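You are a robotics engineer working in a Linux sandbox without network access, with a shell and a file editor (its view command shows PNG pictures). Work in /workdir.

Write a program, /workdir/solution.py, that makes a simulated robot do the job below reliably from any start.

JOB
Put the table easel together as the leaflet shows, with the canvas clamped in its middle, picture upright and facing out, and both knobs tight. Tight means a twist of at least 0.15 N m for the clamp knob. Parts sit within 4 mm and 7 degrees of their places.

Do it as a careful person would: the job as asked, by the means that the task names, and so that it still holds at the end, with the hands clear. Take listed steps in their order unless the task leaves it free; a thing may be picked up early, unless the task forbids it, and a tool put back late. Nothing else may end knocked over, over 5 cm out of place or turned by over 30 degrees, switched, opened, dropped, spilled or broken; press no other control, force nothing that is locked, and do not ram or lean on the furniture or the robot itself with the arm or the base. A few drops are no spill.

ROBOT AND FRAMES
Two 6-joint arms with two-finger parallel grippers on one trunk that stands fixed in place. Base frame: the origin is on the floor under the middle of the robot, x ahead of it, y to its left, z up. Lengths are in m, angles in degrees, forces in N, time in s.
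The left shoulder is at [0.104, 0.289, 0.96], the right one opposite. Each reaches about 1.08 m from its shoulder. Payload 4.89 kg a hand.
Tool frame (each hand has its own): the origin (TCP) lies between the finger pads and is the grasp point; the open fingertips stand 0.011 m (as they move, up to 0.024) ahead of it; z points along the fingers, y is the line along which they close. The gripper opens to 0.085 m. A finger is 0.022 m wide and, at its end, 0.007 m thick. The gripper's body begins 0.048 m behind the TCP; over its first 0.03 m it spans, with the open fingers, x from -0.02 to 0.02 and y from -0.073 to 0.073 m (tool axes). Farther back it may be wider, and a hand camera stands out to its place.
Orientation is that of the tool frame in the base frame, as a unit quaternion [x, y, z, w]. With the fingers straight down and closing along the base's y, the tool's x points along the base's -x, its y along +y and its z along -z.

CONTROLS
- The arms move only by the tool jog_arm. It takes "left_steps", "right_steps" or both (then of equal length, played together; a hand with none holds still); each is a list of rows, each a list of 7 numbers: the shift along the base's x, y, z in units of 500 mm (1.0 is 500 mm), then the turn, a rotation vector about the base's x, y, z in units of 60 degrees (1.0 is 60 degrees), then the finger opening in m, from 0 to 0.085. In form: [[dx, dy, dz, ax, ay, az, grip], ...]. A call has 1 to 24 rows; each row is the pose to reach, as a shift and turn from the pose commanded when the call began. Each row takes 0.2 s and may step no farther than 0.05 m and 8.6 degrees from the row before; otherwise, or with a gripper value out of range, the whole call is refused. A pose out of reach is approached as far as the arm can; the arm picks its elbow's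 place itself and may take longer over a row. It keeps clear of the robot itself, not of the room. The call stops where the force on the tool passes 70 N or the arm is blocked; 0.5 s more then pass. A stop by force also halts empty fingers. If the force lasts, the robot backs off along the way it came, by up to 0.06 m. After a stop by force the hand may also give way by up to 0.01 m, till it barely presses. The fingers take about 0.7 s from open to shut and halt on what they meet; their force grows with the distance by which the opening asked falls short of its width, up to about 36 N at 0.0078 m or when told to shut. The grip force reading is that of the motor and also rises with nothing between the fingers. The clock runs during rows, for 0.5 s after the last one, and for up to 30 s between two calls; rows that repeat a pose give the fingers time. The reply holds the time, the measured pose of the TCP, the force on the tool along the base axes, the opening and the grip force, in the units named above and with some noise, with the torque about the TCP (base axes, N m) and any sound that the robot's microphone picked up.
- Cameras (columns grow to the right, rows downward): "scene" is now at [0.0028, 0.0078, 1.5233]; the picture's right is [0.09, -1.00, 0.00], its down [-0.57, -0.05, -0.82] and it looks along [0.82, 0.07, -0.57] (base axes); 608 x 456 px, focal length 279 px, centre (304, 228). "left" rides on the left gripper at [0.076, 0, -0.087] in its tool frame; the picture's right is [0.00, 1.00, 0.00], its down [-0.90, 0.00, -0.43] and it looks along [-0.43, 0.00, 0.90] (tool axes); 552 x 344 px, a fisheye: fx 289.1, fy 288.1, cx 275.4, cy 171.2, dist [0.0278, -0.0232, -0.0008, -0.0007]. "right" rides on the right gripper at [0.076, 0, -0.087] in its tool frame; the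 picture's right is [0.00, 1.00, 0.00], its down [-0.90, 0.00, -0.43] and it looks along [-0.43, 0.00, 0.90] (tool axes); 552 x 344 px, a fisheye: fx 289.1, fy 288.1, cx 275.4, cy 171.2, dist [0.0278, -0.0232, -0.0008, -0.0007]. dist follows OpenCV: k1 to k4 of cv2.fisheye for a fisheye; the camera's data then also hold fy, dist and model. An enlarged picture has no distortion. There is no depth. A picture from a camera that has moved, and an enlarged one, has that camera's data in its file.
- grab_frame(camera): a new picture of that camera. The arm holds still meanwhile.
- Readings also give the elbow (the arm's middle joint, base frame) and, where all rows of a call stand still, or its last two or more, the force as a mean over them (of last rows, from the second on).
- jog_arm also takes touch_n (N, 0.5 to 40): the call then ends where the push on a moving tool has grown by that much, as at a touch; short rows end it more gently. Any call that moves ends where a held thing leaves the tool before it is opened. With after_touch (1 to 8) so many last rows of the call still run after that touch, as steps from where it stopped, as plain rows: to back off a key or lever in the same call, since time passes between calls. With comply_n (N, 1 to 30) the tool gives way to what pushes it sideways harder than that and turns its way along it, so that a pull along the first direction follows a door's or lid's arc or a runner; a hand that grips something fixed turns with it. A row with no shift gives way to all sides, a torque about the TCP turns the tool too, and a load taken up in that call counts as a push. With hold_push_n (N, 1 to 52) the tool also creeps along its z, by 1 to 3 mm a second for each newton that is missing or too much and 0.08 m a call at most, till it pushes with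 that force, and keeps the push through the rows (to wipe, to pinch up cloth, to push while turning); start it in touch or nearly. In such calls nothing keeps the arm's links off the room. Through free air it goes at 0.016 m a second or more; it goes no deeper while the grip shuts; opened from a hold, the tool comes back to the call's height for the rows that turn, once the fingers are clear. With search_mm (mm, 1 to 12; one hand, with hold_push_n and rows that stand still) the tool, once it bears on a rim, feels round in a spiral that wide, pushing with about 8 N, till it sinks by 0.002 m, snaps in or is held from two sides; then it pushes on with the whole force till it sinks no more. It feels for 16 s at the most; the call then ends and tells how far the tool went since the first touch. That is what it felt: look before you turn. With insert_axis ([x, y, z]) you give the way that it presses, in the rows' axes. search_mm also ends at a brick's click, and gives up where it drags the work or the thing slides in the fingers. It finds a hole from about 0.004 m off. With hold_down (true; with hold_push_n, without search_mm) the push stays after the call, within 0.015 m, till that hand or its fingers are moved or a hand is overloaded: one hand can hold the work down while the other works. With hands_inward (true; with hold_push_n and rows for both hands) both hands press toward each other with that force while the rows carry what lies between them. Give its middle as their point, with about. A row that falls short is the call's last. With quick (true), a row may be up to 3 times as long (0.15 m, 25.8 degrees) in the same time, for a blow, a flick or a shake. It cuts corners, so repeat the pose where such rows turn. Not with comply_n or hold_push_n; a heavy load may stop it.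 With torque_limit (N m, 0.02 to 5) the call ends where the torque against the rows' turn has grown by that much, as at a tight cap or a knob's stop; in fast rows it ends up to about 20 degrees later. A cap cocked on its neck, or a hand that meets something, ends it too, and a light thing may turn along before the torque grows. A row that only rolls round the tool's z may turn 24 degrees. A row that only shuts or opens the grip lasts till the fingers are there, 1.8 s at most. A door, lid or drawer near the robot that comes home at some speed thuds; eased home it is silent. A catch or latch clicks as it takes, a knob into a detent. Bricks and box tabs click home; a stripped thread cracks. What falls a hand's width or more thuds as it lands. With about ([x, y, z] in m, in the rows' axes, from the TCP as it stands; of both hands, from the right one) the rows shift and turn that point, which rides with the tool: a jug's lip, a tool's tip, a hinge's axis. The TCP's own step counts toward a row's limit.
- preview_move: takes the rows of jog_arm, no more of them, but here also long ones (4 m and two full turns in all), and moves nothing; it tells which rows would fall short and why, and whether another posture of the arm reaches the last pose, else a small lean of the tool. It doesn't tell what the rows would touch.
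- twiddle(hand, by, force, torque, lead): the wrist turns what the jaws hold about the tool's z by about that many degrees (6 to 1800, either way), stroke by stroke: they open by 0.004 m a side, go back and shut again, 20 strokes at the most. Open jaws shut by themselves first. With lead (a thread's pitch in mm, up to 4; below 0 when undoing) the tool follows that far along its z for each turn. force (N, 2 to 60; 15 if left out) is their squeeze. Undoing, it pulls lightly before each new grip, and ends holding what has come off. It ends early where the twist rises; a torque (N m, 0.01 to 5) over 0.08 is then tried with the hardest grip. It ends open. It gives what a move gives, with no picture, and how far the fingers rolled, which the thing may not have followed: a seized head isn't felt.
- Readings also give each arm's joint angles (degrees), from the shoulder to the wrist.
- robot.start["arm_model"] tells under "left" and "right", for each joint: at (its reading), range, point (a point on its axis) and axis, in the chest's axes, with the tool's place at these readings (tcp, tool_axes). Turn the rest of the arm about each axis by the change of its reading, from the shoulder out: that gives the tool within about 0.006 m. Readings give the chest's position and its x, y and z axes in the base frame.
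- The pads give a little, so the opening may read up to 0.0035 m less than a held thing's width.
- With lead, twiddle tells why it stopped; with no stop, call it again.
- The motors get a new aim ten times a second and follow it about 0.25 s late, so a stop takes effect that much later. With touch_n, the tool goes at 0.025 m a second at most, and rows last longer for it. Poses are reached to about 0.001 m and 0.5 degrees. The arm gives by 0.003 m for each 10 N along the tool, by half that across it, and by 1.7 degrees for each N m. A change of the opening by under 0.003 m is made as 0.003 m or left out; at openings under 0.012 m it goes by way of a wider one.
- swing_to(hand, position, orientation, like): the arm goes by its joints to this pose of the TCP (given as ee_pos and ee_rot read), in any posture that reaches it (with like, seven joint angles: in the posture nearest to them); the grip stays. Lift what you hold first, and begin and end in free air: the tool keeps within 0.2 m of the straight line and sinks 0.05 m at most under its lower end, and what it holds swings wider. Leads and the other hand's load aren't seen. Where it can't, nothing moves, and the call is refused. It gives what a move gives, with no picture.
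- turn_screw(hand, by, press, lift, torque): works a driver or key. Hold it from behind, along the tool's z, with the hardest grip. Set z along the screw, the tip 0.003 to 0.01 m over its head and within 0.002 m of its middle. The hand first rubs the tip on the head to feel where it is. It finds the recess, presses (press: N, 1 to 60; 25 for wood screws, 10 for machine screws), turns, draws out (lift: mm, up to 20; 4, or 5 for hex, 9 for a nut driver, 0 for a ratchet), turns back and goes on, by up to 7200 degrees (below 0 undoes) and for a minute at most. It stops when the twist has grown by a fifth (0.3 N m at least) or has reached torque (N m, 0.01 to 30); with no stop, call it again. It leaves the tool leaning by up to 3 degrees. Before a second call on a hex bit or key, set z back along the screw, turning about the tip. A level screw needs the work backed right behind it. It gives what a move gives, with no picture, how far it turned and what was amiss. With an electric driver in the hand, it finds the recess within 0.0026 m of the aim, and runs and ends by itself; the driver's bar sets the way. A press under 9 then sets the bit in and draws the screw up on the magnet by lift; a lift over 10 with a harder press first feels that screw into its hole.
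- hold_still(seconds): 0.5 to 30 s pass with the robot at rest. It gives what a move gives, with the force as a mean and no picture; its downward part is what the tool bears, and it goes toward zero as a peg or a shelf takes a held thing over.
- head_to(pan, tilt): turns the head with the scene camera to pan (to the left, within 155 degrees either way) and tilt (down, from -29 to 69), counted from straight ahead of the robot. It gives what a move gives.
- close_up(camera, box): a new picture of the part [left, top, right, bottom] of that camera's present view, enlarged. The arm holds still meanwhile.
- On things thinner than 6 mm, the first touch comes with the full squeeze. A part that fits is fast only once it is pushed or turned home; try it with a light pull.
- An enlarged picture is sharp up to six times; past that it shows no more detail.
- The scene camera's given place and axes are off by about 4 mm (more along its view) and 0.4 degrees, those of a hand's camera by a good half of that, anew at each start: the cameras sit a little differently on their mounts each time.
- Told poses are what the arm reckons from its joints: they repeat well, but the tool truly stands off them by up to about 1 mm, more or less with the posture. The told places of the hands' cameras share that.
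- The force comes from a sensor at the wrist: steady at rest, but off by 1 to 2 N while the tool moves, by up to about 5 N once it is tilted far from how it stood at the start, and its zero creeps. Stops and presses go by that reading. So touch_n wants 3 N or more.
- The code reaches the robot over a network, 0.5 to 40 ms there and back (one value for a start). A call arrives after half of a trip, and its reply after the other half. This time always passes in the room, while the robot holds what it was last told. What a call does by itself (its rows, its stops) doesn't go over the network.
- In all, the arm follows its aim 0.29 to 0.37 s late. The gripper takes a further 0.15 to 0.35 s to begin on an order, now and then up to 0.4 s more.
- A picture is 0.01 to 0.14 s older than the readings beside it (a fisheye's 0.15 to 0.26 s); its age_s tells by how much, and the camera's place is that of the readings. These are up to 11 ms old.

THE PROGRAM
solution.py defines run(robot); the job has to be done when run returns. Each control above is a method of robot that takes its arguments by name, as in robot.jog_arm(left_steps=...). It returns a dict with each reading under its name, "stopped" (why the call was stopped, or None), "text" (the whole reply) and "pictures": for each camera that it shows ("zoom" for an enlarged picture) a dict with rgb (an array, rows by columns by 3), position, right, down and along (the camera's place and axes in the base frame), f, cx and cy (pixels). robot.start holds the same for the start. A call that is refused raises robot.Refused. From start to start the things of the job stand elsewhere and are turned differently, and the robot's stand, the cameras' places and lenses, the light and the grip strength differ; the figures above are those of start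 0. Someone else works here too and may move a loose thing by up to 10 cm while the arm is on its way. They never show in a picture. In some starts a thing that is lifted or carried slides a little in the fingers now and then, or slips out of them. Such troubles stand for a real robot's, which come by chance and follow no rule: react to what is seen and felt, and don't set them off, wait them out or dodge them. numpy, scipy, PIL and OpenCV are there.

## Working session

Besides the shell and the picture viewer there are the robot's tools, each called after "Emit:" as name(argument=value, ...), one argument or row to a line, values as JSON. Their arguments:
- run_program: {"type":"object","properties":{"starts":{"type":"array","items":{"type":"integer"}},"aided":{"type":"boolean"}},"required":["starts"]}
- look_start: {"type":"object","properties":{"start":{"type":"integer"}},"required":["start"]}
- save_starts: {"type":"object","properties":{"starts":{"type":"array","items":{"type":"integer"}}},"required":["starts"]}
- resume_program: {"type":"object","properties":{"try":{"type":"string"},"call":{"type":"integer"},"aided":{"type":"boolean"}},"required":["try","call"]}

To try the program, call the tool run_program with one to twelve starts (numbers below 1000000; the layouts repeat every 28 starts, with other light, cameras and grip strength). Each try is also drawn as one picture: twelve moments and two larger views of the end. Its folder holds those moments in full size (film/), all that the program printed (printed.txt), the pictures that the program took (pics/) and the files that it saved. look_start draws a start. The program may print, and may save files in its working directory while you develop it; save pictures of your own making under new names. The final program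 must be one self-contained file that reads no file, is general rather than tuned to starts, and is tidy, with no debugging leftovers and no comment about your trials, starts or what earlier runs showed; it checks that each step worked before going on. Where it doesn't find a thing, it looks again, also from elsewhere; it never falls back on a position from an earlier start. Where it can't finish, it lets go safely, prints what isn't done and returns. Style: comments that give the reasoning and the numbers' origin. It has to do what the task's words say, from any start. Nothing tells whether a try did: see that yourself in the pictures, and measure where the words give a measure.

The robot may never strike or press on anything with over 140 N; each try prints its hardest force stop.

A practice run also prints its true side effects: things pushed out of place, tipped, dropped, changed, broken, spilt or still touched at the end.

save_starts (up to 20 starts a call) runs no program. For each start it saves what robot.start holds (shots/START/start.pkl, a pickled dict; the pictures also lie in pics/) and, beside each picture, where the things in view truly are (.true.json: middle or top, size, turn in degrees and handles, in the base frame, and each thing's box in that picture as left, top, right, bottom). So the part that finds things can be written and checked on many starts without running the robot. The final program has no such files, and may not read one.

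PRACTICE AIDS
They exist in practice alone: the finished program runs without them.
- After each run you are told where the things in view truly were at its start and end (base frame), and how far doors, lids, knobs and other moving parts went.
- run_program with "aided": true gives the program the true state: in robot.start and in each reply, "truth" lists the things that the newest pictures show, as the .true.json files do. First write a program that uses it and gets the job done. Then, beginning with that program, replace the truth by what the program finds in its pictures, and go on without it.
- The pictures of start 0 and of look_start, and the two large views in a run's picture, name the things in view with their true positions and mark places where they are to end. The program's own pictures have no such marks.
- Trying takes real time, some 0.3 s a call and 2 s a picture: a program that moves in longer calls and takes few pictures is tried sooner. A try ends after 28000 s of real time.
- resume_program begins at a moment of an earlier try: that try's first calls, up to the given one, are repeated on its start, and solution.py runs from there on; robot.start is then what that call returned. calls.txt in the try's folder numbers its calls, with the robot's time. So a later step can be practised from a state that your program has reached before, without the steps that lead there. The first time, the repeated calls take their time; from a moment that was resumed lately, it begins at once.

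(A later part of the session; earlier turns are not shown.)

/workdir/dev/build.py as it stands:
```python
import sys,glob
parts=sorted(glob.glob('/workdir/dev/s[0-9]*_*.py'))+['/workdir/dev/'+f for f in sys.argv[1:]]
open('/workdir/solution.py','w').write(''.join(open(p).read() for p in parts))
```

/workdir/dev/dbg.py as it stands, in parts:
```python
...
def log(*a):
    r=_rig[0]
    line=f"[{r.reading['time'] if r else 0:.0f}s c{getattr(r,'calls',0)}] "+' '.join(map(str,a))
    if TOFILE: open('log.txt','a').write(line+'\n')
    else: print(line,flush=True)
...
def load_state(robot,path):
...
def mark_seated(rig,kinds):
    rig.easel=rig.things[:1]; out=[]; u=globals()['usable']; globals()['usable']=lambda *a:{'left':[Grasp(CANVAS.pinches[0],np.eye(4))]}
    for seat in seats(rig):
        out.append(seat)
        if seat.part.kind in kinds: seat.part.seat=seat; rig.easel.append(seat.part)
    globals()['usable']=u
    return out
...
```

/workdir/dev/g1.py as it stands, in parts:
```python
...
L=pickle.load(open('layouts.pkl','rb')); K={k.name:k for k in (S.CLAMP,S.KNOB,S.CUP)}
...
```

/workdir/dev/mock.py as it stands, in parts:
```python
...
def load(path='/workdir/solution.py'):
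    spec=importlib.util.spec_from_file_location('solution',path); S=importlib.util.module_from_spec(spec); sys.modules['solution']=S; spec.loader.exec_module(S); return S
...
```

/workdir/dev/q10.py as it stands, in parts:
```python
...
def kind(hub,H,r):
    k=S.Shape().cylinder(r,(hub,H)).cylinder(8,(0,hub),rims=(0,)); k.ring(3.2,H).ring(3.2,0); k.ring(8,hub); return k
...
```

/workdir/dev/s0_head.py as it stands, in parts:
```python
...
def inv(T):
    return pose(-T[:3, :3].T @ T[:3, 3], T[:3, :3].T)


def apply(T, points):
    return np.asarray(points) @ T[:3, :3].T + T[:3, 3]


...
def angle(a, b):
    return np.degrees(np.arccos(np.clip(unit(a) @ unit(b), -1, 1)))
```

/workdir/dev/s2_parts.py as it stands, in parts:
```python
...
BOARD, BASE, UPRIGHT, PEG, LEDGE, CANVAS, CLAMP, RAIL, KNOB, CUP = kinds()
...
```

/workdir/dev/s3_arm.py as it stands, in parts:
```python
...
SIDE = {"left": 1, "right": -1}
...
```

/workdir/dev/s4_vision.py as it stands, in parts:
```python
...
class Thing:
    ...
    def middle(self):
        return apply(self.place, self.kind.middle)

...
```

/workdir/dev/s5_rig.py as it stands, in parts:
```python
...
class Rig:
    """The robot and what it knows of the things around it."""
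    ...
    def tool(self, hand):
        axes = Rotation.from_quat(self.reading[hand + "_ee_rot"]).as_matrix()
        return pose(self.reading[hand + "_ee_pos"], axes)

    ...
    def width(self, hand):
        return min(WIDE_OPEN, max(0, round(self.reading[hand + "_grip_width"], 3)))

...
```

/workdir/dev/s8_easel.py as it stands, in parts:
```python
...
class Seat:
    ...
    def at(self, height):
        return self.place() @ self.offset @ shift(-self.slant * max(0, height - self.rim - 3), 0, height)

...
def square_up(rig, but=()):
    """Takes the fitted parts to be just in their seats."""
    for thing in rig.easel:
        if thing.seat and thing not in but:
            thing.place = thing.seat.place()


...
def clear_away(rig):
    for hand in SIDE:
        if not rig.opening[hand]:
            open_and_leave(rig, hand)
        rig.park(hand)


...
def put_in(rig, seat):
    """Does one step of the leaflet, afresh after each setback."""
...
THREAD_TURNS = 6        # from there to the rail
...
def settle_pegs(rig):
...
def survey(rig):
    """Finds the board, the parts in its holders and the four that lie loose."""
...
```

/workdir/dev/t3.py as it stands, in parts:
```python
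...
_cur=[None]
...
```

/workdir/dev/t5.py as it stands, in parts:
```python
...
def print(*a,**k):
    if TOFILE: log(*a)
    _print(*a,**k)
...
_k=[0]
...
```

```bash
cd /workdir/dev; cat t7.py; cat pr.sh; ls /workdir; ls /workdir/runs 2>/dev/null | tail -30
```

```text
def setup7(robot):
    rig=load_state(robot,'/workdir/runs/021_start58/state7.pkl'); rig.aim={h:rig.tool(h) for h in SIDE}; rig.opening={h:rig.width(h) for h in SIDE}
    ss=mark_seated(rig,(UPRIGHT,PEG,LEDGE,CANVAS,CLAMP,RAIL)); seat=ss[8]; _cur[0]=seat; square_up(rig); seat.part.place=seat.at(-0.15)
    return rig,ss,seat
def measure(rig,ss,tag):
    pegs=[s.part for s in ss[2:4]]; ledge=ss[4].part; ups=[s.part for s in ss[:2]]; base=rig.things[0]
    view=rig.snap('right',np.vstack([cube(p.middle(),32) for p in pegs]))
    things=[base,*ups,ledge,*pegs]; keep=[(t,t.place) for t in rig.things]
    ds=[Doubt([view],0.5,0.1),play_of(rig,base),*[play_of(rig,u) for u in ups],Doubt([ledge],1,(0.5,3,0.5)),*[Doubt([p],(0.3,0.3,3),(0.7,2,.01),p.place) for p in pegs]]
    fit([view],things,rig.seen(),ds)
    tr=[np.round(np.array(t['centre'])*1000,1).tolist() for t in rig.truth if t['name']=='ledge peg']
    log('M',tag,[rel(s.part.place,s.place()) for s in ss[2:5]],np.round(support([view],pegs,rig.seen()),2),'base',rel(base.place),tr)
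    for t,p in keep: t.place=p

def run(robot):
    rig,ss,seat=setup7(robot); hand='left'; knob=seat.part; axis=seat.place()
    grasp=seat.grasps[2]; low,high=-75,55
    pegtools=[s.place()@frame((0,0,PEG_HEAD*MM),leaning(105),Y)@pose((0.011,0,-fingertip(0))) for s in ss[2:4]]; A=ss[2].place()[:3,:3]@np.diag([-1,1,-1])
    def off(T,d): return moved(T,A[:,2]*d*MM)
    log([solve_arm(hand,T).round(0) for T in pegtools],[rig.solids(but=[s.part for s in ss[2:4]]).clearance(placed_balls(T,hand_balls(0))) for T in pegtools])
    avoid=np.vstack([rig.body(hand,solve_arm(hand,T)) for T in [axis@turn(Z,a)@grasp.tool for a in range(low,high+1,10)]+pegtools])
    rig.watch('right',np.vstack([apply(s.place(),[(0,0,.003),(0,0,.018),(-.006,0,.01)]) for s in ss[2:4]]),(0.3,0.9,0.1),avoid=avoid)
    measure(rig,ss,'start')
    opening=grasp.pinch.width+LET_GO; height=6.65
    def come():
        rig.set_fingers(hand,opening)
        rig.travel(hand,axis@shift(z=height)@grasp.tool@shift(z=-40)); rig.glide(hand,axis@shift(z=height)@grasp.tool,5)
    come()
    rig.set_fingers(hand,0); measure(rig,ss,'shut')
    for k in range(2): rig.rest(30); measure(rig,ss,'held 30 s')
    open_and_leave(rig,hand); rig.set_fingers(hand,0)
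    for k,T in enumerate(pegtools):
        rig.travel(hand,off(T,-25)); rig.glide(hand,off(T,-8),5); F0=rig.force(hand); out=[]
        if k==0:
            for d in np.arange(-7,4,0.7):
                rig.line(hand,off(T,d),1); f=(rig.force(hand)-F0)@A; out.append((round((rig.tool(hand)-T)[:3,3]@A[:,2]*1000,1),f.round(1).tolist()))
                if f[2]<-6: break
            log(out)
        else:
            rig.line(hand,off(T,4),0.7,touch_n=5); log((rig.tool(hand)-T)[:3,3]@A*1000,(rig.force(hand)-F0)@A)
        measure(rig,ss,'pressed'); rig.snap(hand,cube(ss[2+k].part.middle(),40))
        rig.glide(hand,off(T,-25)); measure(rig,ss,'left')
    come(); yaw=0
    for k in range(6):
        swing(rig,hand,axis,high-yaw,0)
        rig.set_fingers(hand,0)
        swing(rig,hand,axis,low-high,(low-high)/360); yaw=low
        rig.set_fingers(hand,opening); measure(rig,ss,'open')
#!/bin/bash
# print a run's log: pr.sh RUNPREFIX [width]
for d in /workdir/runs/$1*; do echo $d
sed 's/np.float64//g; s/  */ /g; s/\[ /[/g; s/stopped in row/row/; s/: the force on the tool changed by as much as was asked.*/ touch/' $d/log.txt | cut -c1-${2:-200}; done
dev
pics
runs
shots
solution.py
start0
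010_start18
011_start18
012_start18
013_start18
014_start11
014_start14
014_start15
014_start24
014_start25
014_start27
014_start5
014_start6
015_start18
016_start18
017_start0
017_start1
017_start15
018_start0
019_start0
020_start0
021_start56
021_start58
021_start59
021_start60
021_start65
021_start68
022_start58
023_start58
024_start58
025_start58
```

```bash
cd /workdir/dev; cat > t8.py <<'E'
def run(robot):
    rig=load_state(robot,'/workdir/runs/021_start58/state7.pkl'); rig.aim={h:rig.tool(h) for h in SIDE}; rig.opening={h:rig.width(h) for h in SIDE}
    ss=mark_seated(rig,(UPRIGHT,PEG,LEDGE,CANVAS,CLAMP,RAIL)); seat=ss[8]; _cur[0]=seat; square_up(rig); seat.part.place=seat.at(-0.15)
    seat.to_go=THREAD_TURNS*360-45; _k[0]=8
    for seat in ss[8:]:
        put_in(rig,seat)
        if seat.part.kind is KNOB: settle_pegs(rig)
    clear_away(rig)
E
python3 build.py dbg.py t3.py t5.py t8.py
```

```text
(no output)
```

Emit:
resume_program(
  try="021_start58",
  call=448,
  aided=true,
)

```text
start 58: the program ran to its end; ended at 1841 s after 404 calls; force stops 0; side effects: none; picture: runs/026_start58/film.png
truly, at the start (base frame, m): easel upright middle [0.785, 0.406, 0.757], turned -90.0 degrees; ledge peg middle [0.665, 0.251, 0.768], turned -90.0 degrees; easel upright middle [0.785, 0.346, 0.757], turned -90.0 degrees; ledge peg middle [0.665, 0.151, 0.768], turned -90.0 degrees; easel ledge middle [0.755, 0.477, 0.753], turned 0.0 degrees; painted canvas middle [0.895, -0.079, 0.807], turned -90.0 degrees; canvas clamp middle [0.769, -0.083, 0.75], turned -90.0 degrees; easel top rail middle [0.755, 0.566, 0.748], turned 0.0 degrees; rinsing cup middle [0.835, -0.055, 0.763], turned -163.0 degrees; clamp knob middle [0.695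, 0.051, 0.75], turned 75.0 degrees; manikin hand middle [0.755, -0.284, 0.764], turned -90.0 degrees; manikin forearm middle [0.755, -0.349, 0.77], turned -90.0 degrees; manikin waist middle [0.673, -0.379, 0.751], turned -90.0 degrees; manikin hips middle [0.855, -0.274, 0.777], turned -90.0 degrees; manikin thigh middle [0.855, -0.351, 0.788], turned -90.0 degrees; easel base middle [0.822, 0.201, 0.776], turned -90.0 degrees
truly, at the end (base frame, m): easel upright middle [0.859, 0.256, 0.916], turned -91.0 degrees; ledge peg middle [0.841, 0.256, 0.845], turned -101.0 degrees; easel upright middle [0.856, 0.146, 0.916], turned -91.0 degrees; ledge peg middle [0.839, 0.146, 0.845], turned -100.0 degrees; easel ledge middle [0.84, 0.202, 0.864], turned -91.0 degrees; painted canvas middle [0.846, 0.201, 0.933], turned -91.0 degrees; canvas clamp middle [0.865, 0.2, 1.001], turned -91.0 degrees; easel top rail middle [0.882, 0.201, 1.044], turned -91.0 degrees; rinsing cup middle [0.764, 0.203, 0.774], turned -91.0 degrees; clamp knob middle [0.882, 0.145, 1.058], turned 0.0 degrees; clamp knob middle [0.885, 0.255, 1.058], turned 73.0 degrees; manikin waist middle [0.673, -0.379, 0.751], turned -90.0 degrees; manikin upper arm middle [0.755, -0.414, 0.776], turned -90.0 degrees; manikin upper arm middle [0.755, -0.644, 0.776], turned -90.0 degrees
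```

```bash
cd /workdir/dev; ./pr.sh 026 220 | grep -v '  carry' | tail -190
```

```text
/workdir/runs/026_start58
[944s c410] sweep [-45, 40]
[944s c410] sweep [-65, 55]
[944s c410] sweep [-75, 55]
[952s c416] on stud 5.73
[962s c420] stroke -130 0.04 [-0.1 0.2 -0.1]
[972s c424] stroke -130 0.02 [0.5 0.2 0.4]
[983s c428] stroke -130 0.05 [0.5 0.3 0.2]
[994s c432] stroke -130 0.06 [-0. 0.7 0.1]
[1012s c444] STOP jog_arm row 19 (left hand) touch
[1022s c448] STOP jog_arm row 20 (left hand) touch
[1028s c449] pressed pegs
[1028s c449] sweep [-45, 40]
[1028s c449] sweep [-65, 55]
[1028s c449] sweep [-75, 55]
[1041s c458] on stud 4.29
[1050s c462] stroke -130 0.04 [-0.3 0.8 -0.1]
[1061s c466] stroke -130 -0.01 [0.1 0.5 0.1]
[1072s c470] stroke -130 0.01 [0.6 0.3 -0.1]
[1083s c474] stroke -130 0.04 [-0.1 0.6 0.5]
[1093s c478] stroke -130 0.01 [0.1 0.6 -0.1]
[1104s c482] stroke -130 0.01 [0.5 0.4 0.1]
[1114s c486] stroke -130 0.05 [0.3 0.5 -0. ]
[1136s c496] STOP jog_arm row 19 (left hand) touch
[1146s c500] STOP jog_arm row 20 (left hand) touch
[1152s c501] pressed pegs
[1152s c501] sweep [-45, 40]
[1152s c501] sweep [-65, 55]
[1152s c501] sweep [-75, 55]
[1165s c510] on stud 1.88
[1174s c514] stroke -130 0.05 [0.3 1.6 0. ]
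[1185s c518] stroke -130 0.05 [0.4 0.5 0.2]
[1195s c522] stroke -130 0.03 [0. 0.5 0.4]
[1206s c526] stroke -130 0.01 [-0.6 1. 0.2]
[1216s c530] stroke -130 0.02 [-0.1 1.4 0.2]
[1225s c534] stroke -60 0.24 [-0.9 0.5 -0.3]
[1232s c538] stroke -60 0.6 [-1.8 0.9 -0.3]
[1234s c542] seat [-0.46 0.1 1.06] r[0.13 -0.25 1.84] True
[1234s c542] DONE knob cpu 16
[1234s c542] saved state8.pkl
[1246s c549] STOP jog_arm row 19 (left hand) touch
[1256s c553] STOP jog_arm row 23 (left hand) touch
[1263s c554] pressed pegs
[1276s c562] pegs home True ['[0.01 0.5 -0.74] r[-0.28 0.06 0. ]', '[-0.17 0.06 -0.29] r[0.08 -0.09 -0. ]'] base [0.87 0.82 -0.18] r[0.04 -0.08 -0.97]
[1276s c562] == usable knob {'left': [0.08, 0.2, 0.35], 'right': []} 0.0s
[1276s c562] pick ('right', 0.028, '[-3.63 3.63 29.65] r[63.5 153.31 -8.36]', array([0., 0., 1.]), 'skew', 0, 'passes', 3) 1.6s
[1291s c568] see_lying True [153.07 -304.93 0.26] r[0.01 0.09 43.23]
[1297s c571] take True right 0.0259 34.1 [0.42 0. 0.13] r[0. -0.09 0. ]
[1315s c579] see_held 0.88 [(0.86, 149.0), (0.91, 118.0)] grasp [-5.96 6.46 29.89] r[62.82 152.22 -10.35]
[1323s c582] take True left 0.0161 33.8 [0.71 0. -0.9 ] r[-0. 0.08 -0. ]
[1326s c584] handed to left [-84.59 -171.98 84.37] r[23.29 -24.81 176.61]
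[1343s c591] see_held 0.86 [(0.87, 76.0), (0.85, 100.0)] grasp [8.38 -9.78 8.57] r[42.15 -99.61 -102.16]
[1351s c594] take True right 0.0283 34.0 [-0.22 0. -0.04] r[0. 0.26 -0. ]
[1355s c596] handed to right [-112.38 -103.92 108.31] r[-132.71 -1.69 -94.48]
[1370s c602] see_held 0.79 [(0.95, 13.0), (0.78, 222.0)] grasp [0.52 0. -1.7 ] r[-0.51 0.45 120. ]
[1378s c605] take True left 0.0276 33.5 [0.38 0. -0.41] r[0. -0.23 0. ]
[1382s c607] handed to left [-115.17 -82.84 111.54] r[-32.4 94.58 5.48]
[1404s c618] carry [-0.13 0.3 20.06] r[0.37 0.02 0.21] F[-1.36 0.47 -1.56] T[0.02 -0.33 -0.04]
[1410s c622] see_held 0.94 [(0.93, 107.0), (0.94, 210.0), (0.0, 0.0)] grasp [-15.1 0.73 18.24] r[-0.01 97.9 0.03]
[1410s c622] joint [-3.96 -0.36 19.83] r[0.39 -0.66 0.28] F[-1.54 0.57 -1.61] T[0.03 -0.3 -0.06] ['[0.02 54.96 -40.21] r[-0.04 0.55 0.08]']
[1413s c623] carry [-0.32 -0.33 19.93] r[-0.09 0.16 -0.38] F[-1.39 0.27 -1.88] T[0.03 -0.36 -0. ]
[1418s c624] sweep [-60, 35]
[1420s c625] carry [0.39 -0.06 16.82] r[-0.26 0.07 0.1 ] F[-1.43 0.57 -1.69] T[0.01 -0.35 -0.05]
[1423s c626] slide [0.29 -0.39 9.08] r[-0.26 0.07 0.1 ] F[-1.44 0.17 -1.59] T[0.02 -0.32 0.01]
[1423s c627] STOP jog_arm row 7 (left hand) touch
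[1425s c627] slide [0.37 -0.5 6.96] r[-0.18 0.07 0.02] F[-1.44 0.27 -0.47] T[0.04 -0.32 0.03]
[1428s c629] stroke -55 0.01 [0. 0.4 0.9]
[1430s c630] sweep [-60, 35]
[1430s c630] sweep [-85, 60]
[1430s c630] sweep [-25, 65]
[1441s c637] on stud 6.59
[1451s c641] stroke -145 0.02 [0.8 0.4 0.8]
[1463s c645] stroke -145 0.03 [0.3 0.4 1.2]
[1474s c649] stroke -145 -0.01 [0.3 0.5 1.3]
[1485s c653] stroke -145 0.01 [0.2 0.2 1.2]
[1506s c665] STOP jog_arm row 21 (left hand) touch
[1517s c669] STOP jog_arm row 20 (left hand) touch
[1523s c670] pressed pegs
[1523s c670] sweep [-60, 35]
[1523s c670] sweep [-85, 60]
[1523s c670] sweep [-25, 65]
[1532s c676] on stud 5.08
[1542s c680] stroke -145 -0.01 [0.8 0.4 0.5]
[1554s c684] stroke -145 0.01 [1.1 0.4 0.8]
[1565s c688] stroke -145 0.08 [0.5 0.4 0.2]
[1576s c692] stroke -145 0.02 [0.5 0.8 0.2]
[1588s c696] stroke -145 0.06 [-0.2 0.1 0.9]
[1599s c700] stroke -145 0.03 [0.4 0.5 0.3]
[1611s c704] stroke -145 0.0 [0.8 0.4 0.8]
[1632s c717] STOP jog_arm row 21 (left hand) touch
[1642s c721] STOP jog_arm row 21 (left hand) touch
[1649s c722] pressed pegs
[1649s c722] sweep [-60, 35]
[1649s c722] sweep [-85, 60]
[1649s c722] sweep [-25, 65]
[1658s c728] on stud 2.19
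[1668s c732] stroke -145 0.03 [0.5 0.9 3.1]
[1679s c736] stroke -145 0.06 [0.2 0.4 -0.1]
[1691s c740] stroke -145 0.02 [0.2 1.1 0.2]
[1700s c744] stroke -75 0.07 [-0.8 1.5 2.4]
[1708s c748] stroke -60 0.27 [-0.6 0.9 0.2]
[1716s c752] stroke -60 0.11 [0. -2.2 0.6]
[1724s c756] stroke -60 0.22 [-2.4 3.3 1.7]
[1726s c760] seat [-0.91 0.45 0.34] r[-0.1 -0.38 1.12] True
[1726s c760] DONE knob cpu 24
[1726s c760] saved state9.pkl
[1737s c767] STOP jog_arm row 21 (left hand) touch
[1747s c771] STOP jog_arm row 22 (left hand) touch
[1754s c772] pressed pegs
[1767s c779] pegs home True ['[-0.01 0.59 -0.57] r[0.46 0.14 0. ]', '[0.01 -0.02 -0.46] r[0.2 0.01 0. ]'] base [0.74 1.48 -0.17] r[0.06 -0.06 -1.23]
[1767s c779] == usable cup {'left': [0.2, 0.4, 0.55], 'right': [0.2, 0.2, 0.4, 0.4, 0.55, 0.6]} 0.1s
[1767s c779] pick ('left', 0.04, '[4.81 -1.29 41.67] r[-173.26 22.81 30.55]', array([0., 0., 1.]), 'skew', 0, 'passes', 0) 0.1s
[1789s c789] see_lying True [50.13 -256.52 -0.2 ] r[-0.73 0.41 122.14]
[1795s c792] take True left 0.0401 33.5 [-0.36 -0. -0.72] r[-0. -0.11 -0. ]
[1809s c799] carry [-0.37 -0.25 21.13] r[0.08 -0.06 0.17] F[-0.41 0.29 0.2 ] T[-0.04 -0.03 -0.02]
[1815s c803] see_held 0.78 [(0.78, 158.0), (0.75, 163.0), (0.86, 43.0)] grasp [-4.71 0.5 41.59] r[-0.07 160.2 -0.35]
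[1815s c803] joint [-0.43 -0.25 22.14] r[0.34 -0.34 0.22] F[-0.41 0.29 0. ] T[-0.03 -0.02 -0.01] []
[1819s c804] carry [0.32 -0.22 20.9 ] r[0.21 0.13 0.32] F[-0.61 0.29 0.1 ] T[-0.05 -0.05 -0.01]
[1820s c805] carry [0.35 0.59 12.01] r[-0.37 0.01 -0.36] F[-0.41 0.29 -0.2 ] T[-0.05 -0.04 -0.02]
[1824s c806] slide [0.54 0.38 4.21] r[-0.37 0.01 -0.36] F[-0.61 0.29 -0.3 ] T[-0.06 -0.09 -0.01]
[1824s c807] STOP jog_arm row 12 (left hand) touch
[1826s c807] slide [0.64 0.16 -0.09] r[-0.26 0.01 -0.35] F[-0.21 0.5 1.1 ] T[-0.07 -0.09 -0.04]
[1830s c812] seat [-0.02 -0.04 -0.45] r[-0.04 -0.1 -0.02] True
[1830s c812] DONE cup cpu 10
[1830s c812] saved state10.pkl
```

View /workdir/runs/026_start58/film.png

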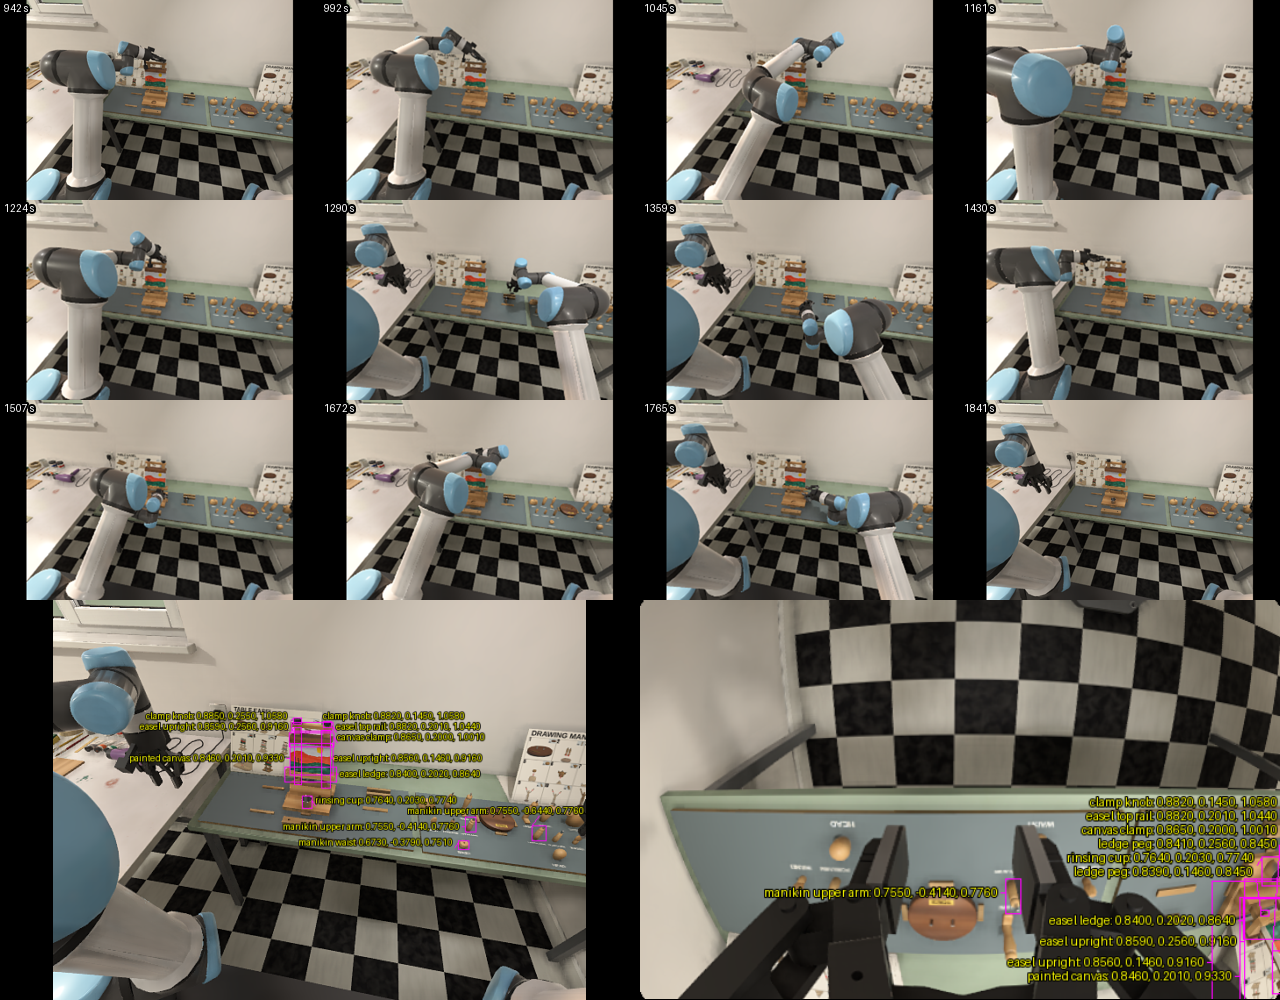

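```bash
cd /workdir/dev; python3 build.py dbg.py t3.py t5.py; (python3 g1.py 0 1 2 3 4 5 6 7 8 9 10 11 12 13 > /tmp/ga.txt 2>&1 &) ; python3 g1.py 14 15 16 17 18 19 20 21 22 23 24 25 26 27 > /tmp/gb.txt 2>&1; sleep 45; cat /tmp/ga.txt /tmp/gb.txt; python3 -c "
import pickle;L=pickle.load(open('layouts.pkl','rb'))
print({k:L[k]['board'][:2,3].round(3).tolist() for k in range(28)})"
```

```text
0 clamp [ -31. -335.   12.] 2 left w49 cost 0.00 skew 0 lean 15 passes 2 5s
0 cup [ -48. -193.   22.] 1 left w40 cost 0.00 skew 0 lean 19 passes 0 0s
0 knob [-148. -304.    8.] 0 left w28 cost 0.00 skew 0 lean 70 passes 0 0s
0 knob [ 181. -273.   -3.] 180 FAIL 1s
1 clamp [ -23. -225.    9.] 8 left w49 cost 0.00 skew 0 lean 17 passes 1 0s
1 cup [ 187. -290.   10.] 1 right w40 cost 0.00 skew 0 lean 41 passes 0 0s
1 knob [-153. -154.    8.] 1 left w28 cost 0.00 skew 0 lean 70 passes 0 0s
1 knob [-122. -381.    8.] 0 left w28 cost 0.00 skew 0 lean 70 passes 0 0s
2 clamp [ -15. -283.    8.] 8 right w49 cost 0.00 skew 0 lean 8 passes 1 1s
2 cup [  50. -256.   21.] 1 right w40 cost 0.00 skew 0 lean 20 passes 0 0s
2 knob [ -90. -150.    8.] 0 left w28 cost 0.00 skew 0 lean 70 passes 0 0s
2 knob [ 153. -305.    9.] 0 right w28 cost 0.00 skew 0 lean 15 passes 3 1s
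3 clamp [ -80. -340.    8.] 9 left w49 cost 0.00 skew 0 lean 9 passes 1 1s
3 cup [-139. -234.   22.] 1 right w40 cost 0.00 skew 0 lean 19 passes 0 0s
3 knob [ -53. -280.    8.] 0 left w28 cost 0.00 skew 0 lean 55 passes 0 0s
3 knob [ 171. -267.   -2.] 24 FAIL 0s
4 clamp [   7. -219.   13.] 0 left w49 cost 0.00 skew 0 lean 15 passes 2 1s
4 cup [-130. -390.   23.] 1 left w40 cost 0.00 skew 0 lean 19 passes 0 0s
4 knob [  35. -363.    9.] 0 right w28 cost 0.00 skew 0 lean 0 passes 1 0s
4 knob [ -29. -407.    9.] 0 left w28 cost 0.00 skew 0 lean 55 passes 0 0s
5 cup [ -16. -385.   21.] 0 right w40 cost 0.00 skew 0 lean 20 passes 0 0s
5 knob [  14. -203.    8.] 0 right w28 cost 0.00 skew 0 lean 0 passes 1 1s
5 knob [-154. -219.    8.] 0 left w28 cost 0.00 skew 0 lean 70 passes 0 0s
6 clamp [ 170. -234.    3.] 26 FAIL 0s
6 cup [ -46. -157.   21.] 0 left w40 cost 0.00 skew 0 lean 20 passes 0 0s
6 knob [ -60. -226.    8.] 0 left w28 cost 0.00 skew 0 lean 55 passes 0 0s
6 knob [-151. -244.    8.] 0 left w28 cost 0.00 skew 0 lean 70 passes 0 0s
7 clamp [  58. -329.    8.] 9 FAIL 0s
7 cup [-115. -250.   21.] 0 left w40 cost 0.00 skew 0 lean 20 passes 0 0s
7 knob [ -37. -309.    8.] 0 left w28 cost 0.00 skew 0 lean 55 passes 0 0s
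7 knob [-155. -175.    8.] 0 left w28 cost 0.00 skew 0 lean 70 passes 0 0s
8 clamp [   5. -342.   11.] 9 right w49 cost 0.00 skew 0 lean 17 passes 1 1s
8 cup [ -70. -302.   21.] 0 right w40 cost 0.00 skew 0 lean 20 passes 0 0s
8 knob [ -50. -200.    8.] 0 left w28 cost 0.00 skew 0 lean 55 passes 0 0s
8 knob [-172. -172.   -1.] 42 left w28 cost 0.00 skew 0 lean 21 passes 2 1s
9 clamp [  23. -242.   11.] 0 left w49 cost 0.00 skew 0 lean 15 passes 1 1s
9 cup [  -1. -374.   21.] 0 right w40 cost 0.00 skew 0 lean 20 passes 0 0s
9 knob [ -66. -158.    8.] 0 left w28 cost 0.00 skew 0 lean 55 passes 0 0s
9 knob [ -63. -392.    8.] 0 left w28 cost 0.00 skew 0 lean 55 passes 0 0s
10 clamp [ -41. -358.    8.] 9 right w49 cost 0.00 skew 0 lean 9 passes 1 1s
10 cup [ -59. -248.   21.] 0 left w40 cost 0.00 skew 0 lean 20 passes 0 0s
10 knob [ -64. -166.    8.] 0 left w28 cost 0.00 skew 0 lean 55 passes 0 0s
10 knob [-133. -255.    8.] 0 left w28 cost 0.00 skew 0 lean 82 passes 0 0s
11 cup [-128. -395.   21.] 0 left w40 cost 0.00 skew 0 lean 20 passes 0 0s
11 knob [  18. -154.    8.] 0 right w28 cost 0.00 skew 0 lean 0 passes 1 1s
11 knob [-118. -281.    8.] 0 left w28 cost 0.00 skew 0 lean 70 passes 0 0s
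12 clamp [ -89. -253.    8.] 9 right w49 cost 0.00 skew 0 lean 9 passes 1 1s
12 cup [ -98. -378.   22.] 0 left w40 cost 0.00 skew 0 lean 20 passes 0 0s
12 knob [  12. -338.    9.] 0 right w28 cost 0.00 skew 0 lean 0 passes 1 0s
12 knob [  64. -271.    9.] 0 left w28 cost 0.00 skew 0 lean 45 passes 2 1s
13 clamp [ -36. -348.    8.] 9 right w49 cost 0.00 skew 0 lean 9 passes 1 1s
13 cup [-155. -346.   21.] 0 left w40 cost 0.00 skew 0 lean 20 passes 0 0s
13 knob [ -16. -204.    8.] 0 right w28 cost 0.00 skew 0 lean 0 passes 1 1s
14 clamp [  45. -271.   11.] 0 right w49 cost 0.00 skew 0 lean 15 passes 1 4s
14 cup [ 208. -176.    8.] 90 right w40 cost 0.00 skew 0 lean 45 passes 1 2s
14 knob [ -51. -396.    8.] 0 left w28 cost 0.00 skew 0 lean 55 passes 0 0s
14 knob [-103. -406.    8.] 0 left w28 cost 0.00 skew 0 lean 70 passes 0 0s
15 clamp [ -38. -304.    9.] 11 left w49 cost 0.00 skew 0 lean 11 passes 1 2s
15 cup [-124. -380.   21.] 0 right w40 cost 0.00 skew 0 lean 20 passes 0 0s
15 knob [-122. -313.    8.] 0 left w28 cost 0.00 skew 0 lean 82 passes 0 0s
15 knob [ 173. -231.    2.] 89 FAIL 2s
16 clamp [ -60. -229.    8.] 9 right w49 cost 0.00 skew 0 lean 9 passes 1 1s
16 cup [-142. -295.   21.] 0 left w40 cost 0.00 skew 0 lean 20 passes 0 0s
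16 knob [ 116. -150.    8.] 0 left w28 cost 0.00 skew 0 lean 30 passes 2 1s
16 knob [ -12. -389.    8.] 0 right w28 cost 0.00 skew 0 lean 0 passes 1 1s
17 clamp [  55. -320.    8.] 9 right w49 cost 0.00 skew 0 lean 9 passes 1 1s
17 cup [ -57. -337.   21.] 0 left w40 cost 0.00 skew 0 lean 20 passes 0 0s
17 knob [-122. -321.    8.] 0 left w28 cost 0.00 skew 0 lean 70 passes 0 0s
18 clamp [ -35. -226.    8.] 9 right w49 cost 0.00 skew 0 lean 9 passes 1 1s
18 cup [-116. -392.   21.] 0 right w40 cost 0.00 skew 0 lean 20 passes 0 0s
18 knob [  75. -147.    8.] 0 right w28 cost 0.00 skew 0 lean 30 passes 3 1s
18 knob [ -62. -333.    8.] 0 left w28 cost 0.00 skew 0 lean 55 passes 0 0s
19 clamp [  15. -186.   11.] 0 right w49 cost 0.00 skew 0 lean 15 passes 2 1s
19 cup [-123. -395.   21.] 0 right w40 cost 0.00 skew 0 lean 20 passes 0 0s
19 knob [-114. -284.    8.] 0 left w28 cost 0.00 skew 0 lean 70 passes 0 0s
20 clamp [   1. -270.   11.] 0 left w49 cost 0.00 skew 0 lean 30 passes 1 2s
20 cup [-111. -178.   21.] 0 left w40 cost 0.00 skew 0 lean 20 passes 0 0s
20 knob [ -83. -252.    8.] 0 left w28 cost 0.00 skew 0 lean 70 passes 0 0s
20 knob [-174. -369.    1.] 90 left w28 cost 0.00 skew 0 lean 8 passes 0 0s
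21 clamp [   1. -270.   11.] 0 left w49 cost 0.00 skew 0 lean 30 passes 1 3s
21 cup [-138. -335.   21.] 0 left w40 cost 0.00 skew 0 lean 20 passes 0 0s
21 knob [ -21. -153.    8.] 0 right w28 cost 0.00 skew 0 lean 0 passes 1 1s
22 clamp [  -0. -178.    8.] 9 left w49 cost 0.00 skew 0 lean 9 passes 1 1s
22 cup [-107. -386.   21.] 0 left w40 cost 0.00 skew 0 lean 20 passes 0 0s
22 knob [   8. -388.    8.] 0 right w28 cost 0.00 skew 0 lean 0 passes 1 1s
22 knob [-106. -258.    8.] 0 left w28 cost 0.00 skew 0 lean 70 passes 0 0s
23 clamp [ -26. -233.   11.] 0 left w49 cost 0.00 skew 0 lean 15 passes 1 0s
23 cup [  64. -188.   21.] 0 right w40 cost 0.00 skew 0 lean 20 passes 0 0s
23 knob [-124. -334.    8.] 0 left w28 cost 0.00 skew 0 lean 70 passes 0 0s
23 knob [-151. -184.    8.] 0 left w28 cost 0.00 skew 0 lean 82 passes 0 0s
24 clamp [  -2. -218.   11.] 0 left w49 cost 0.00 skew 0 lean 15 passes 1 0s
24 cup [  59. -370.   21.] 0 right w40 cost 0.00 skew 0 lean 20 passes 0 0s
24 knob [ 182. -199.   -4.] 0 right w28 cost 0.00 skew 0 lean 15 passes 3 0s
24 knob [-171. -285.   -2.] 23 left w28 cost 0.00 skew 10 lean 20 passes 2 4s
25 clamp [  25. -163.    8.] 9 left w49 cost 0.00 skew 0 lean 9 passes 1 1s
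25 cup [ 180. -263.   14.] 22 right w40 cost 0.00 skew 0 lean 18 passes 0 0s
25 knob [ -85. -331.    8.] 0 left w28 cost 0.00 skew 0 lean 55 passes 0 0s
25 knob [ -63. -234.    8.] 0 left w28 cost 0.00 skew 0 lean 55 passes 0 0s
26 clamp [ 191. -248.    3.] 17 FAIL 0s
26 cup [ -64. -306.   21.] 0 left w40 cost 0.00 skew 0 lean 20 passes 0 0s
26 knob [-154. -325.    8.] 0 left w28 cost 0.00 skew 0 lean 82 passes 0 0s
26 knob [-134. -399.    8.] 0 left w28 cost 0.00 skew 0 lean 70 passes 0 0s
27 clamp [ -63. -166.    8.] 9 left w49 cost 0.00 skew 0 lean 9 passes 1 1s
27 knob [ -74. -369.    8.] 0 left w28 cost 0.00 skew 0 lean 55 passes 0 0s
27 knob [  58. -199.    8.] 0 right w28 cost 0.00 skew 0 lean 0 passes 1 0s
{0: [0.785, 0.201], 1: [0.835, 0.151], 2: [0.785, 0.201], 3: [0.835, 0.151], 4: [0.835, 0.201], 5: [0.785, 0.151], 6: [0.835, 0.101], 7: [0.885, 0.151], 8: [0.835, 0.101], 9: [0.785, 0.101], 10: [0.835, 0.101], 11: [0.785, 0.101], 12: [0.885, 0.151], 13: [0.885, 0.201], 14: [0.785, 0.151], 15: [0.785, 0.151], 16: [0.835, 0.201], 17: [0.785, 0.101], 18: [0.885, 0.101], 19: [0.835, 0.101], 20: [0.835, 0.101], 21: [0.785, 0.101], 22: [0.835, 0.151], 23: [0.785, 0.101], 24: [0.785, 0.101], 25: [0.785, 0.101], 26: [0.835, 0.201], 27: [0.835, 0.101]}
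```

```bash
cd /workdir/dev; python3 - <<'E'
import json
t=json.load(open('/workdir/shots/6/pics/000_scene.true.json'))
t=t if isinstance(t,list) else t
print(type(t), list(t.keys()) if isinstance(t,dict) else '')
for x in (t if isinstance(t,list) else t.get('things',t)):
    if 'clamp' in str(x): print(x)
E
cat layouts.py; grep -h -A3 'spot_in\|confirm' /workdir/runs/014_start{5,11,27}/log.txt /workdir/runs/014_start{5,11,27}/printed.txt 2>/dev/null | cut -c1-160 | head -60
```

```text
<class 'dict'> ['time_s', 'things']
{'name': 'canvas clamp', 'centre': [1.005, -0.133, 0.745], 'size': [0.156, 0.049, 0.023], 'yaw': -93.0, 'tilt': 26, 'foot_top_z': [0.724, 0.766], 'box': [334, 208, 345, 215]}
{'name': 'clamp knob', 'centre': [0.775, -0.125, 0.75], 'size': [0.028, 0.028, 0.016], 'yaw': 30.0, 'tilt': 0, 'foot_top_z': [0.742, 0.758], 'box': [347, 242, 354, 248]}
{'name': 'clamp knob', 'centre': [0.684, -0.143, 0.75], 'size': [0.028, 0.028, 0.016], 'yaw': -19.0, 'tilt': 0, 'foot_top_z': [0.742, 0.758], 'box': [353, 258, 360, 265]}
import json,glob
L={}
for s in range(28):
    d={}
    for f in glob.glob(f'/workdir/shots/{s}/pics/*.true.json'):
        for t in json.load(open(f))['things']:
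            if t['name'] in('canvas clamp','clamp knob','rinsing cup','painted canvas','easel upright','easel ledge','ledge peg'): d[(t['name'],tuple(t['centre']))]=t
    v=list(d.values()); b=None
    for t in v:
        if t['name']=='painted canvas': b=(t['centre'][0]-.11,t['centre'][1]+.28)
        if t['name']=='easel ledge': b=(t['centre'][0]+.03,t['centre'][1]-.276)
    L[s]=dict(board=[round(x,3) for x in b],loose=[[t['name'],t['centre'],t['yaw'],t['tilt']] for t in v if t['name'] in('canvas clamp','clamp knob','rinsing cup')])
    print(s,L[s]['board'],[(n.split()[1][:2],round((c[0]-b[0])*1000),round((c[1]-b[1])*1000),round((c[2]-.742)*1000),y,t) for n,c,y,t in L[s]['loose']])
json.dump(L,open('layouts.json','w'))
```

```bash
cd /workdir/dev; cat > t9.py <<'E'
def run(robot):
    rig=Rig(robot); survey(rig)
    tr={}
    for ts in rig.truths:
        for t in ts:
            if t['name'] in('canvas clamp','clamp knob','rinsing cup'): tr[(t['name'],tuple(np.round(t['centre'],2)))]=t
    for t in tr.values(): log('TRUE',t['name'],(apply(inv(rig.board.place),t['centre'])*1000).round(),t.get('yaw'),t.get('tilt'))
    for t in rig.things[-4:]: log('FOUND',t.kind.name,None if t.place is None else ((apply(inv(rig.board.place),t.middle())*1000).round(),round(angle(t.place[:3,2],Z))))
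E
python3 build.py dbg.py t3.py t5.py t9.py
```

```text
(no output)
```

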